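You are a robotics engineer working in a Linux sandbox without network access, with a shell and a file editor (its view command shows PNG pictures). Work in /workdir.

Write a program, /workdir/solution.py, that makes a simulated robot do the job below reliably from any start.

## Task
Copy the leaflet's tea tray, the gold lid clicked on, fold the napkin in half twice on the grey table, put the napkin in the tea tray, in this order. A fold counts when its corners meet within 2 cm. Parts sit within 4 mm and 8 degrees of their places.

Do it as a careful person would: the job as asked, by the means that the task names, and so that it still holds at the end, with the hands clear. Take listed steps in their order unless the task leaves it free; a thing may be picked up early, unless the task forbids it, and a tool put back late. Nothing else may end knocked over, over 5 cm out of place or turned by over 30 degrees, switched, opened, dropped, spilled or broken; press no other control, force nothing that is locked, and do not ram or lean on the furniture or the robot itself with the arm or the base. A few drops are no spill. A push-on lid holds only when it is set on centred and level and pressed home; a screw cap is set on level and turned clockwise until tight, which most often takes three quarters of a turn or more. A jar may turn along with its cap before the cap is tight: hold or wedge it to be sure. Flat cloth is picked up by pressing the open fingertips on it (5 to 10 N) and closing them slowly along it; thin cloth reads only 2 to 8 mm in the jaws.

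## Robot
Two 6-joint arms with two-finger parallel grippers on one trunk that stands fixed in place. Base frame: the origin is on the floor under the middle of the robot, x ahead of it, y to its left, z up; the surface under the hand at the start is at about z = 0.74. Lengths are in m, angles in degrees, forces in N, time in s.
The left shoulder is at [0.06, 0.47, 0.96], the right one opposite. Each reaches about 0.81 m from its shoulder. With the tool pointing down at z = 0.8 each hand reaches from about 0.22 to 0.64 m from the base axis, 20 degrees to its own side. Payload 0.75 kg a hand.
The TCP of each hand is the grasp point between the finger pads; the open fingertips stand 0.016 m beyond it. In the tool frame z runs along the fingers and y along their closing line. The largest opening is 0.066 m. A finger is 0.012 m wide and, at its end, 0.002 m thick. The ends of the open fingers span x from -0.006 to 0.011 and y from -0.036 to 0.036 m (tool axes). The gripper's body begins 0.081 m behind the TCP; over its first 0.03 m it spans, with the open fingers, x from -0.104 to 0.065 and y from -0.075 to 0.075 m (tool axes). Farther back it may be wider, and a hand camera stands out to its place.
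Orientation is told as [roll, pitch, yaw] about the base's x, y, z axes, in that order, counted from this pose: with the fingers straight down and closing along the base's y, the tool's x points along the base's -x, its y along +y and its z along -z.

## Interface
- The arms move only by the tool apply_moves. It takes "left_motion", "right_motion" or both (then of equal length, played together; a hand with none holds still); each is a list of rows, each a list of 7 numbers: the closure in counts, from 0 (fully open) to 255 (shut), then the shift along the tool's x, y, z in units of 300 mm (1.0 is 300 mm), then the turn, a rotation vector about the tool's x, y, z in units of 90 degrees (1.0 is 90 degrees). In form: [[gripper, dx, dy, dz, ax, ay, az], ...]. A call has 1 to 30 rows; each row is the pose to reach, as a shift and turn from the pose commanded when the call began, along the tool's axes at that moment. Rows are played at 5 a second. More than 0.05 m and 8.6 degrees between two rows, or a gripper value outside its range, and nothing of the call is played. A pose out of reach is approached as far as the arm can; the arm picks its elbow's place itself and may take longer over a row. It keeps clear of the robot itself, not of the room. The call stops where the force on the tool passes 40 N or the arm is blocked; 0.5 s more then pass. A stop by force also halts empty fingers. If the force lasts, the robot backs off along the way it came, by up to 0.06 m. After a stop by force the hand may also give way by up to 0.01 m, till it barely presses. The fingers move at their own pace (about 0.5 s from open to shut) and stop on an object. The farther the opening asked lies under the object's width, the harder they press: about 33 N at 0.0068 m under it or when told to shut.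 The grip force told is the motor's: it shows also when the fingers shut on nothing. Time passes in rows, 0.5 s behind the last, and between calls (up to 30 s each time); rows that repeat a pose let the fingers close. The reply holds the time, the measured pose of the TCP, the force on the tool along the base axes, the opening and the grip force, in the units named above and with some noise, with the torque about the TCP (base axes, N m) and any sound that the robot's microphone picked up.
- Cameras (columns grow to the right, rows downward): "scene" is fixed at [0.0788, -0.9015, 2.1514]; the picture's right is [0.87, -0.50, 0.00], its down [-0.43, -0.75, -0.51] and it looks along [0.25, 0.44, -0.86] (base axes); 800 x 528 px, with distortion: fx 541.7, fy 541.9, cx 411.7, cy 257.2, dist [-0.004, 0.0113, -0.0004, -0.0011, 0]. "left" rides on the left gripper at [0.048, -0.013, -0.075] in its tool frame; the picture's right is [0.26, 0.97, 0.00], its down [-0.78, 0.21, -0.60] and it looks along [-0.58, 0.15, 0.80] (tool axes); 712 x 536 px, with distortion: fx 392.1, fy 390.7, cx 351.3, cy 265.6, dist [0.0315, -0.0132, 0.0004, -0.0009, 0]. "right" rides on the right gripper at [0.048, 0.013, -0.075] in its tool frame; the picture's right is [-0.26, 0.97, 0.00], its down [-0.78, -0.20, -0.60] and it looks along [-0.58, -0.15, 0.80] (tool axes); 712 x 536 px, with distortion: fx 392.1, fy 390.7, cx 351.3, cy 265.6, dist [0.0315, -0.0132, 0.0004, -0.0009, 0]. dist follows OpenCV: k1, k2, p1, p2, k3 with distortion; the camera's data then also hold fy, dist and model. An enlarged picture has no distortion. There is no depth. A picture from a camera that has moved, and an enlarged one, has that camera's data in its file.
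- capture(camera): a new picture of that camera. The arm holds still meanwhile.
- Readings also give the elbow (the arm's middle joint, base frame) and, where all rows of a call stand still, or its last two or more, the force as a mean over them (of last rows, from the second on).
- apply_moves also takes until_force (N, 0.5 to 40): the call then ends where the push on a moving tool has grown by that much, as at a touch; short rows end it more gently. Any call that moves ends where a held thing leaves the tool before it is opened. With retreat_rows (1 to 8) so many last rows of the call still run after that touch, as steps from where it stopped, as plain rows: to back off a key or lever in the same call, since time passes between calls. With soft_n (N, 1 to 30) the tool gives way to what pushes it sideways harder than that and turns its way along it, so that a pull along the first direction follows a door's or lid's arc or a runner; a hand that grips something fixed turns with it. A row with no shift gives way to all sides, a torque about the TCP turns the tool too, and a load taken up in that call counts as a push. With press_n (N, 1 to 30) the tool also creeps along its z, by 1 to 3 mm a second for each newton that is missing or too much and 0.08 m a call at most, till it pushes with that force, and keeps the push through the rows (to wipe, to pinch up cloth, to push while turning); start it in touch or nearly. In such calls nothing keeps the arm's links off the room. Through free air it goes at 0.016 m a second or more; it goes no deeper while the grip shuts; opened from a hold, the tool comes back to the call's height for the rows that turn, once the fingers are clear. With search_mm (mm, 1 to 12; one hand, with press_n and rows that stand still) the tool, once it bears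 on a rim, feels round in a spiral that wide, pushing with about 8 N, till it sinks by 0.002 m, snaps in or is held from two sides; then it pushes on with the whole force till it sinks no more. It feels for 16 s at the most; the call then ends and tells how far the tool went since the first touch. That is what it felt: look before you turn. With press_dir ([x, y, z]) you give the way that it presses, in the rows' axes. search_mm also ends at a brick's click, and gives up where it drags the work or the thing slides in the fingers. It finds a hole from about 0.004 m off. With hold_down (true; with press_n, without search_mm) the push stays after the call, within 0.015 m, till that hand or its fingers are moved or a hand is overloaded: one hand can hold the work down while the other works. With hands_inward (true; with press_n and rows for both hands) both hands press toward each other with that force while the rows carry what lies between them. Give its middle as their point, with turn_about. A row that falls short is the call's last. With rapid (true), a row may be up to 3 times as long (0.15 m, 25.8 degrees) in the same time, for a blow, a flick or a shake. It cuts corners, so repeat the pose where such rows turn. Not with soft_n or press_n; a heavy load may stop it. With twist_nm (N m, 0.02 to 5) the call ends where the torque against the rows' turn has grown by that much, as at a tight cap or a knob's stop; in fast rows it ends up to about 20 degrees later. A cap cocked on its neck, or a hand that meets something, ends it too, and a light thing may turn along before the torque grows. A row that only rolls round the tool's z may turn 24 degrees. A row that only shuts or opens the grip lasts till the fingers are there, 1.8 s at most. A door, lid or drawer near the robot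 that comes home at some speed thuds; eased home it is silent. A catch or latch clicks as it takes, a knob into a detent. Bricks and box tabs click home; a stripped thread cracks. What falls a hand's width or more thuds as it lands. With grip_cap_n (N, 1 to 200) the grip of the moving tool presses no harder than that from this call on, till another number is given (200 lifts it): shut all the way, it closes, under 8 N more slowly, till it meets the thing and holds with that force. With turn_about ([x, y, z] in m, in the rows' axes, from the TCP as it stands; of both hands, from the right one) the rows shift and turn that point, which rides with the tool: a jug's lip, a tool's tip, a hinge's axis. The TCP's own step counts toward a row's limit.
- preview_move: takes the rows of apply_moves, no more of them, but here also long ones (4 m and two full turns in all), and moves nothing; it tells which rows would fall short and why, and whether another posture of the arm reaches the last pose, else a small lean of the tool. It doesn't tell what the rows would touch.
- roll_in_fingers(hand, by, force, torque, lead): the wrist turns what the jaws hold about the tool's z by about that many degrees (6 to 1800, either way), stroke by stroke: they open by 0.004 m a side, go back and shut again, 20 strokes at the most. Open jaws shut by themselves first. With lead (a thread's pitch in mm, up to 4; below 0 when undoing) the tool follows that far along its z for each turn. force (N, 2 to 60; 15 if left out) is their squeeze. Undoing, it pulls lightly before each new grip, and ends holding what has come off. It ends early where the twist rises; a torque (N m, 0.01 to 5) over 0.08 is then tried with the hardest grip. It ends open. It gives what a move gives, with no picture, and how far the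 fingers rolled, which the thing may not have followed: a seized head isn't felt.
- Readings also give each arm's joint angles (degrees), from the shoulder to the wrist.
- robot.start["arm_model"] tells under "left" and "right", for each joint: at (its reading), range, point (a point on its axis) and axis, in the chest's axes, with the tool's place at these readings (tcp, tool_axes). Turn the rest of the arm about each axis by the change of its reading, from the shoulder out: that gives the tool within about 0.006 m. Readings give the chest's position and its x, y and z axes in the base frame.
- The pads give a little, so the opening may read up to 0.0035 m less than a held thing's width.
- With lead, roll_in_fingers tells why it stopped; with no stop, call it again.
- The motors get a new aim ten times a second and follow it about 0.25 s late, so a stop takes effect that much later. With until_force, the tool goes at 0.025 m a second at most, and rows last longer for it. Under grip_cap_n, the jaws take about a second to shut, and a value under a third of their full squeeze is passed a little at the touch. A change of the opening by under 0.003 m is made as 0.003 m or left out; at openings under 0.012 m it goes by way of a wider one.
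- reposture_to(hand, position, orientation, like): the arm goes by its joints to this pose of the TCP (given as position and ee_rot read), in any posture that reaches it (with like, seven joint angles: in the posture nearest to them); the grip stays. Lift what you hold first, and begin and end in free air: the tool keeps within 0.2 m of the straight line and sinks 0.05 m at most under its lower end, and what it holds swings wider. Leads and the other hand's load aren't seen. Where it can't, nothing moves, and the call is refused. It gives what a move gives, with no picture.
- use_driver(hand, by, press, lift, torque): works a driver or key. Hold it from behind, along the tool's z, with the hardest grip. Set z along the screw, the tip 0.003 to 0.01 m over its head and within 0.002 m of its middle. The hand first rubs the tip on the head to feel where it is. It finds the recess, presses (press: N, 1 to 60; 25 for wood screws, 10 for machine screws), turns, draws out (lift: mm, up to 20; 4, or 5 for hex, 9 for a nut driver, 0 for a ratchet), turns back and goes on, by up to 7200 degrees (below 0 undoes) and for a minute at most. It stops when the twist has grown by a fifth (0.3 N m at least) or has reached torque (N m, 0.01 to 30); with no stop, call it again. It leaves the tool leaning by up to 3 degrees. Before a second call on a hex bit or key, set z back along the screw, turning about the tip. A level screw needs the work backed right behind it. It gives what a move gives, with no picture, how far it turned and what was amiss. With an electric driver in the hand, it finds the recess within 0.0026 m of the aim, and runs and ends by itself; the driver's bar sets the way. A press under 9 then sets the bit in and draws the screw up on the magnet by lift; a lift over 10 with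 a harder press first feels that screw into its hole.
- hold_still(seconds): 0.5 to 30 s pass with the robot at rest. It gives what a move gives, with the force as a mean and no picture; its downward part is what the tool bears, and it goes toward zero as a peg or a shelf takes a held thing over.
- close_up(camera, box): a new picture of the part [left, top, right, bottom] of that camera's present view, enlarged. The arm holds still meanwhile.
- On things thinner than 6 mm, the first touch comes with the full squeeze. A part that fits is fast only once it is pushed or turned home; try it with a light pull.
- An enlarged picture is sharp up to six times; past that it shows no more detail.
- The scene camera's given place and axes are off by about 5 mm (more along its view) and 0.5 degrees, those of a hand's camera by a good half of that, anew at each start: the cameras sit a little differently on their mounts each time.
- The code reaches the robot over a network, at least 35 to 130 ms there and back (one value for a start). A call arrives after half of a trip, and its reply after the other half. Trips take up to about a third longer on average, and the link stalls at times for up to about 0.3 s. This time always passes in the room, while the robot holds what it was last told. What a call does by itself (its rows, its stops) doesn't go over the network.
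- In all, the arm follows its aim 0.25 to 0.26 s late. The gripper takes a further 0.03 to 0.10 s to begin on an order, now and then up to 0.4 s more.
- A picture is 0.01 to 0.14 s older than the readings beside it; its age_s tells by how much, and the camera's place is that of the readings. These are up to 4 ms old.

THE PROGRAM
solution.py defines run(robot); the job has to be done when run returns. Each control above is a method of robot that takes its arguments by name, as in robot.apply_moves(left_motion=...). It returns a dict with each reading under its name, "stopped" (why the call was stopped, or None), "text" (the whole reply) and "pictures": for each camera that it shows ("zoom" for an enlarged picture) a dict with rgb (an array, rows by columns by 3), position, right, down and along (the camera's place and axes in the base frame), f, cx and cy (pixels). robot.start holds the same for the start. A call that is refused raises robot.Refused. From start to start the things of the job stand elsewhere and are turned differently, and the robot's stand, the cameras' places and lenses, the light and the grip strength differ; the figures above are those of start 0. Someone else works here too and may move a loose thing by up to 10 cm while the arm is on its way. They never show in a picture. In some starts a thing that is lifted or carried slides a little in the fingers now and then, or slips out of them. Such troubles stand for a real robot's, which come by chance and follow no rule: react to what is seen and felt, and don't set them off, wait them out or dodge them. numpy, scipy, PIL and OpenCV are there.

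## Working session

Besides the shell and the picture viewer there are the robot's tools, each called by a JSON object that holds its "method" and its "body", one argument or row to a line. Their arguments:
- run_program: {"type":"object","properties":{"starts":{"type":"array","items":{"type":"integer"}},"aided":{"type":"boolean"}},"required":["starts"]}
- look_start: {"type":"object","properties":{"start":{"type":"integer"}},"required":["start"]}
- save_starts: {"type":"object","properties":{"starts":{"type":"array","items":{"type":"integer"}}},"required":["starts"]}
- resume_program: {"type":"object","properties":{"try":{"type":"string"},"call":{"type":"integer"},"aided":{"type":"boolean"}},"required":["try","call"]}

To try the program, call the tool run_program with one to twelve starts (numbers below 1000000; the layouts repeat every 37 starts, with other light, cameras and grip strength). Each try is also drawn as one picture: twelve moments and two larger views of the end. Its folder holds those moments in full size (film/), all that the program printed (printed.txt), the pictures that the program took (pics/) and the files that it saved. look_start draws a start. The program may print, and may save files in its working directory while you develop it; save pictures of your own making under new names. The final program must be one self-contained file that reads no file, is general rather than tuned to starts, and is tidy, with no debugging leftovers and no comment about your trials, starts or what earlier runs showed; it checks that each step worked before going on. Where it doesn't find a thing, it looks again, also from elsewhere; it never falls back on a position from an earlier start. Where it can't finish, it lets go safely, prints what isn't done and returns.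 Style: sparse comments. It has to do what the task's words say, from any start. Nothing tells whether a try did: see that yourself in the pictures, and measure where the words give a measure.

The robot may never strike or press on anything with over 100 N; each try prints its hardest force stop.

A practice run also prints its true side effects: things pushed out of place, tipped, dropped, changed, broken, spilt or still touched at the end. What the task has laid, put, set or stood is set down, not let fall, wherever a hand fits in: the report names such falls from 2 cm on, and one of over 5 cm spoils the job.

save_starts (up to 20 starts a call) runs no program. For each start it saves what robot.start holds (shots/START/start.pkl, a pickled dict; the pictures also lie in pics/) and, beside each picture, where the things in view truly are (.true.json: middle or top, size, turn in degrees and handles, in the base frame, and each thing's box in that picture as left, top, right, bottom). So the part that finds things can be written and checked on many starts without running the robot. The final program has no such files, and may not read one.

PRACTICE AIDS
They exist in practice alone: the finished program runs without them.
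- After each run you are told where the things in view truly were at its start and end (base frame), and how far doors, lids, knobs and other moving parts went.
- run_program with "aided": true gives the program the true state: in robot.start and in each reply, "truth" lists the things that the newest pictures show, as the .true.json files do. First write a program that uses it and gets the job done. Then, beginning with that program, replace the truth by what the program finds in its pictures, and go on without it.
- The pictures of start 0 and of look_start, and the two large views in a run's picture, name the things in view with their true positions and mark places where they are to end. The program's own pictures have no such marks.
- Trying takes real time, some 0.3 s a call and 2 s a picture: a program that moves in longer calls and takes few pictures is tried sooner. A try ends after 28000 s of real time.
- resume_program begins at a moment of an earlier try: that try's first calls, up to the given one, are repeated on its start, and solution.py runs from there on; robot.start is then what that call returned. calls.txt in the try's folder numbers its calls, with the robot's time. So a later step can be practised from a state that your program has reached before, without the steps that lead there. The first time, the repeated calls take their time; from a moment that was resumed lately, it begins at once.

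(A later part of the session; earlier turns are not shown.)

View /workdir/dev/n062.jpg

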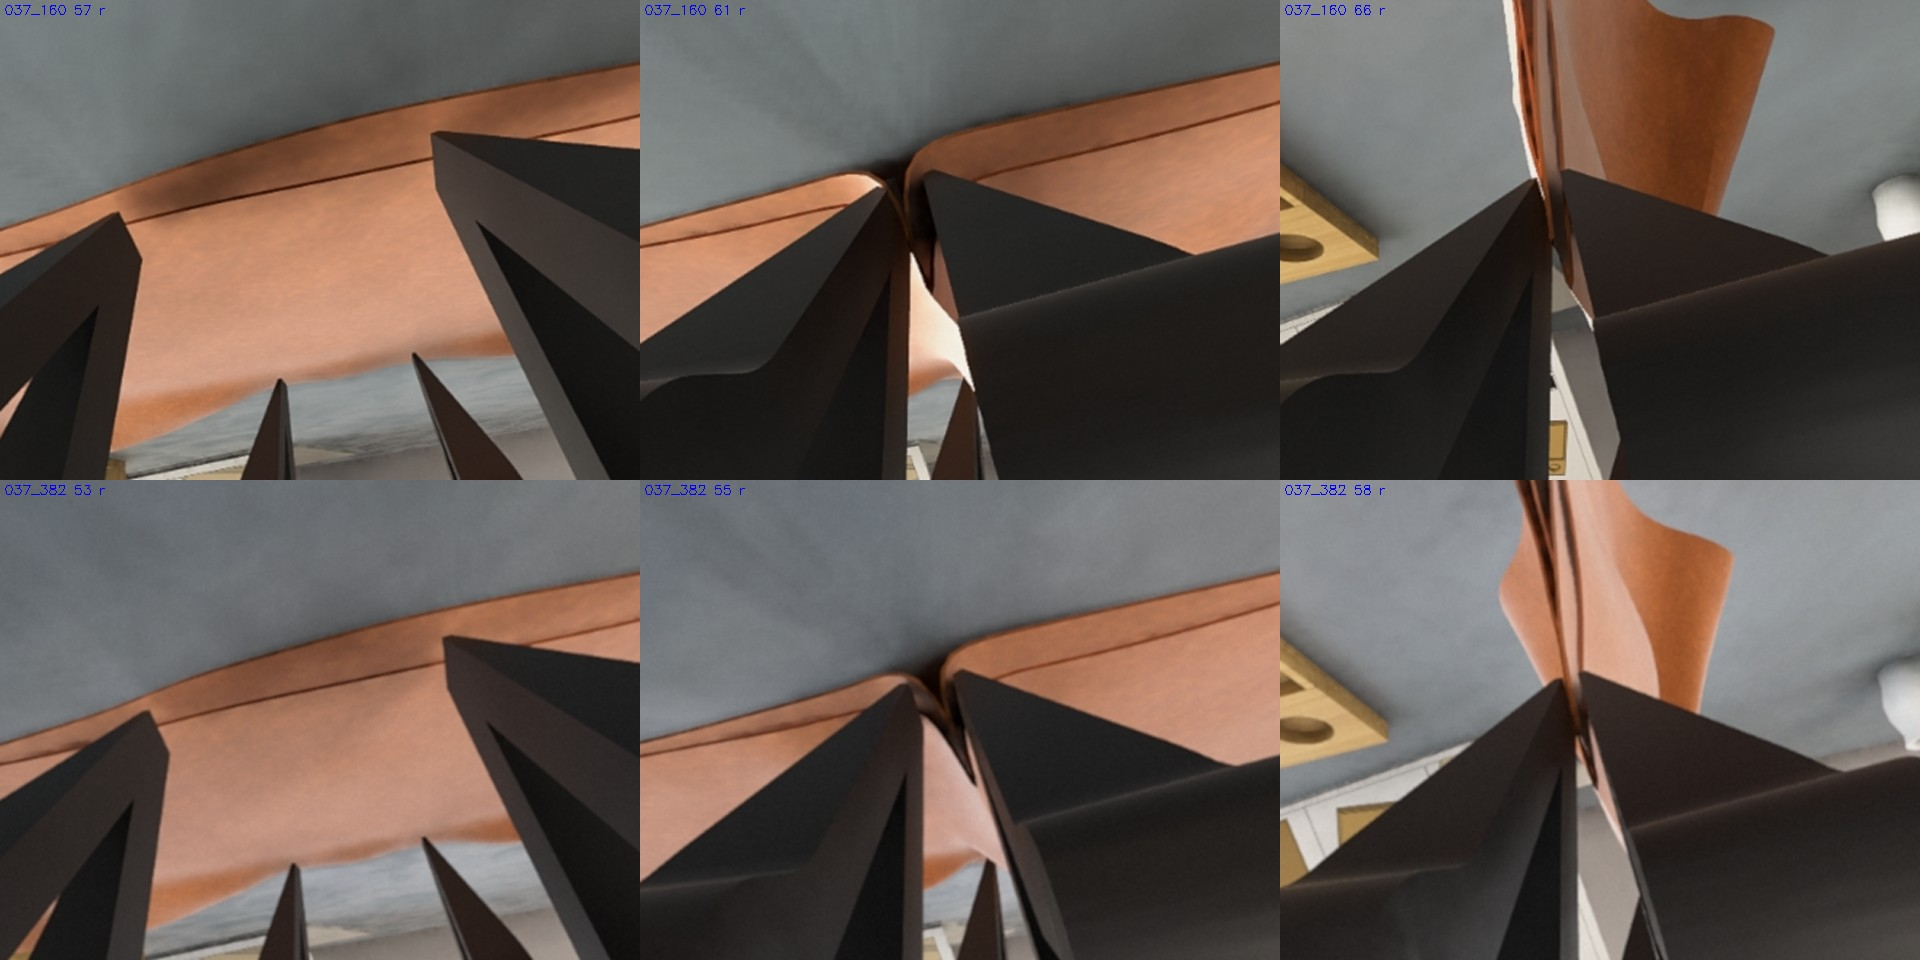

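```bash
cd /workdir; ls; ls runs | tail -5; wc -l src/*.py dev/t_d2.py dev/util.py dev/rec.py; cat dev/t_d2.py
```

```text
dev
pics
runs
shots
solution.py
src
start0
037_start345
037_start382
037_start419
037_start49
037_start86
  111 src/a_kin.py
  380 src/b_see.py
  244 src/c_arm.py
  409 src/d_job.py
  355 src/e_cloth.py
   96 dev/t_d2.py
  154 dev/util.py
   35 dev/rec.py
 1784 total
V={}
class N5(Napkin):
    def fold_once(self, poses, crease, y):
        half = norm(self.left.tips() - self.right.tips()) / 2 + V['t1']
        self.lift(self.arms, 0.02)
        glide([{arm: arm.tilted(at(arm.tips(), TABLE_Z + 0.187), poses[arm][1], X) for arm in self.arms}], 0.012)

        def pose(ahead, height, tilt=0.0):
            return {arm: arm.tilted(np.array([crease - 0.215 + ahead, y + arm.outward * half, self.floor[arm] + height]),
                                    about_y(np.radians(tilt)) @ hand_axes(-90 * arm.outward, 14), -X) for arm in self.arms}

        way = np.array([(0, 0.165), (0.085, 0.151), (0.125, 0.122), (0.17, 0.072), (0.215, 0.014)])
        glide([pose(0, 0.185), pose(*way[0])], 0.012)
        LOG('  sep', round((norm(self.left.tips() - self.right.tips()) - 2 * half + 2 * V['t1']) * 1000, 1), [a.read('wrist_force') for a in self.arms])
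        run = np.r_[0, np.cumsum(norm(np.diff(way, axis=0)))]
        marks = np.r_[np.linspace(0, run[-1] - 0.012, 1 + int(np.ceil((run[-1] - 0.012) / 0.04)))[1:], run[-1] - 0.003, run[-1]]
        stops = [pose(np.interp(s, run, way[:, 0]), np.interp(s, run, way[:, 1]), 8 * max(2 * s / run[-1] - 1, 0)) for s in marks]
        send({arm: arm.aims_for([arm.drawn_in(tips - axes @ PINCH, axes) for tips, axes in (stop[arm] for stop in stops)]) for arm in self.arms}, rapid=True)
        send({arm: [arm.aim] for arm in self.arms}, [0.018])
        glide([pose(0.239, 0.018, 8), pose(0.243, 0.04)], 0.008)
        for arm in self.arms:
            arm.open_to(FULL_OPENING)
            arm.resync()

    def together(self, tips, axes, wish=0):
        for angle in sorted(range(-60, 61), key=lambda a: abs(a - wish)):
            poses = {arm: (tips[arm], turn(np.radians([angle, 0, 0])) @ axes[arm]) for arm in self.arms}
            if all(arm.reaches(p - a @ PINCH, a, 0.004) for arm, (p, a) in poses.items()):
                self.tilt = angle
                return poses
        raise Trouble('no tilt')

    def fold_again(self, outline):
        L, R = self.left, self.right
        c = outline.corners(); along = unit(c[2] + c[3] - c[0] - c[1]); across = turned(along, -90)
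        rel = outline.rim - c.mean(0); a, b = rel @ across, rel @ along
        def middle(side):
            edge = np.median(a[(abs(b) < 0.03) & (a * side > 0)])
            ends = b[abs(a - edge + side * 0.028) < 0.008]
            return c.mean(0) + edge * across + (ends.max() + ends.min()) / 2 * along
        near, far = middle(-1), middle(1)
        LOG('  bulge', round(((c[0] + c[3]) / 2 - near) @ across * 1000, 1), 'crease', round(((c[1] + c[2]) / 2 - far) @ across * 1000, 1), 'width', round((far - near) @ across * 1000), 'skew', round((far - near) @ along * 1000, 1))
        hd = heading_of(across)
        shape = {R: (V['lean'], V['spin']), L: (6, 0)}
        poses = {L: (far - 0.016 * across + V['dl'] * along, hand_axes(hd, 6)), R: (near + V['inset'] * across, hand_axes(hd, *shape[R]))}
        self.approach(poses, 0.053, 0.03); R.look()
        forces = {R: 7, L: 9}
        self.touch_down(poses, forces); R.look(); GAPS('2 pressed')
        self.work_jaws(forces, 0)
        R.look(); GAPS('2 pinched'); LOG('  open', [arm.read('opening') for arm in self.arms], [((a.tips()[:2] - poses[a][0]) * 1000).round(1).tolist() for a in self.arms])
        half = norm(L.tips() - R.tips()) / 2 + V['t2']; mid = (L.tips() + R.tips())[:2] / 2
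        self.lift(self.arms, 0.02)
        axes = {arm: hand_axes(0, *shape[arm]) for arm in self.arms}
        def pose(y, height, wish=0):
            return self.together({arm: np.array([mid[0] + arm.outward * half, y, self.floor[arm] + height]) for arm in self.arms}, axes, wish)
        glide([pose(mid[1], 0.05), pose(mid[1] + 0.01, 0.12), pose(mid[1] + 0.02, 0.19)], 0.012)
        R.look(); GAPS('2 hang0'); LOG('  open', [arm.read('opening') for arm in self.arms], self.tilt)
        end = -0.02
        way = np.array([(0, 0.166), (0.075, 0.152), (0.115, 0.125), (0.16, 0.075), (0.215, 0.018)])
        glide([pose(end + 0.215, 0.186), pose(end + 0.215, 0.166)], 0.012)
        ZOOM(np.array([mid[0], end + 0.2, 0.83]), 0.12); GAPS('2 hang'); LOG('  tilt', self.tilt)
        run = np.r_[0, np.cumsum(norm(np.diff(way, axis=0)))]
        marks = np.r_[np.linspace(0, run[-1] - 0.012, 1 + int(np.ceil((run[-1] - 0.012) / 0.045)))[1:], run[-1] - 0.003, run[-1]]
        stops = [pose(end + 0.215 - np.interp(s, run, way[:, 0]), np.interp(s, run, way[:, 1])) for s in marks]
        send({arm: arm.aims_for([arm.drawn_in(tips - ax @ PINCH, ax) for tips, ax in (stop[arm] for stop in stops)]) for arm in self.arms}, rapid=True)
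        R.look(); GAPS('2 laid'); LOG('  tilt', self.tilt)
        glide([pose(end - 0.035, 0.018)], 0.008)
        R.look(); GAPS('2 dragged'); LOG('  tilt', self.tilt)
        send({arm: [arm.aim] for arm in self.arms}, [0.018])
        glide([pose(end - 0.055, 0.024), pose(end - 0.059, 0.045)], 0.008)
        for arm in self.arms:
            arm.open_to(FULL_OPENING)
            arm.resync()
        glide([{arm: (arm.tips() + [0.03 * arm.outward, 0.05 * arm.outward, 0.05], arm.pose()[1]) for arm in self.arms}], 0.025)
        for arm in self.arms:
            self.bench.park(arm)
        return np.array([mid[0], end + 0.035])

def main(robot):
    global GAPS,NAP,ZOOM
    def GAPS(tag): gaps(robot,tag)
    def NAP(): nap(robot,'  ')
    def ZOOM(p,h): zoom_at(robot,p,h)
    k=variant(robot)
    t1,spin,lean,inset=[(3,180,15,10),(3,180,17,18),(3,180,22,28),(3,180,28,40),(3,0,33,7.5),(3,0,36,16),(0,180,15,8),(0,180,17,16),(0,180,22,26),(0,180,28,40),(0,0,33,7.5),(1.5,180,22,12)][k]
    V.update(t1=t1/1000,spin=spin,lean=lean,inset=inset/1000,t2=.001,dl=0); LOG('VARIANT',V)
    b=prepare(robot); N=N5(b); R,L=b.right,b.left
    c=N.survey([(.45,.1),(.45,-.1)]).corners() if own(robot) is None else own(robot)[[1,2,3,0],:2]
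    N.fold_once(N.pinch_midline(c),.445,.05); N.withdraw(); mid=np.array([.385,.05])
    if hasattr(robot,'nap') and isinstance(robot.nap,np.ndarray): rect(mid,.086,.1715)
    ZOOM(at(mid,.75),.16); GAPS('FOLD 1'); NAP()
    o=N.look_at(R,mid+box_corners((-.086,-.172),(.086,-.02)),30,Outline(b.tray)); b.park(R)
    N.look_at(L,mid+box_corners((-.086,-.02),(.086,.172)),0,o)
    c=o.corners(); LOG('corners',(c*1000).round().tolist(),len(o.unseen))
    mid=N.fold_again(o)
    N.look_at(R,mid+box_corners((-.1,-.1),(.1,.1)),60,Outline(b.tray)); GAPS('FOLD 2'); LOG('SPREAD',spread(robot)); NAP()
```

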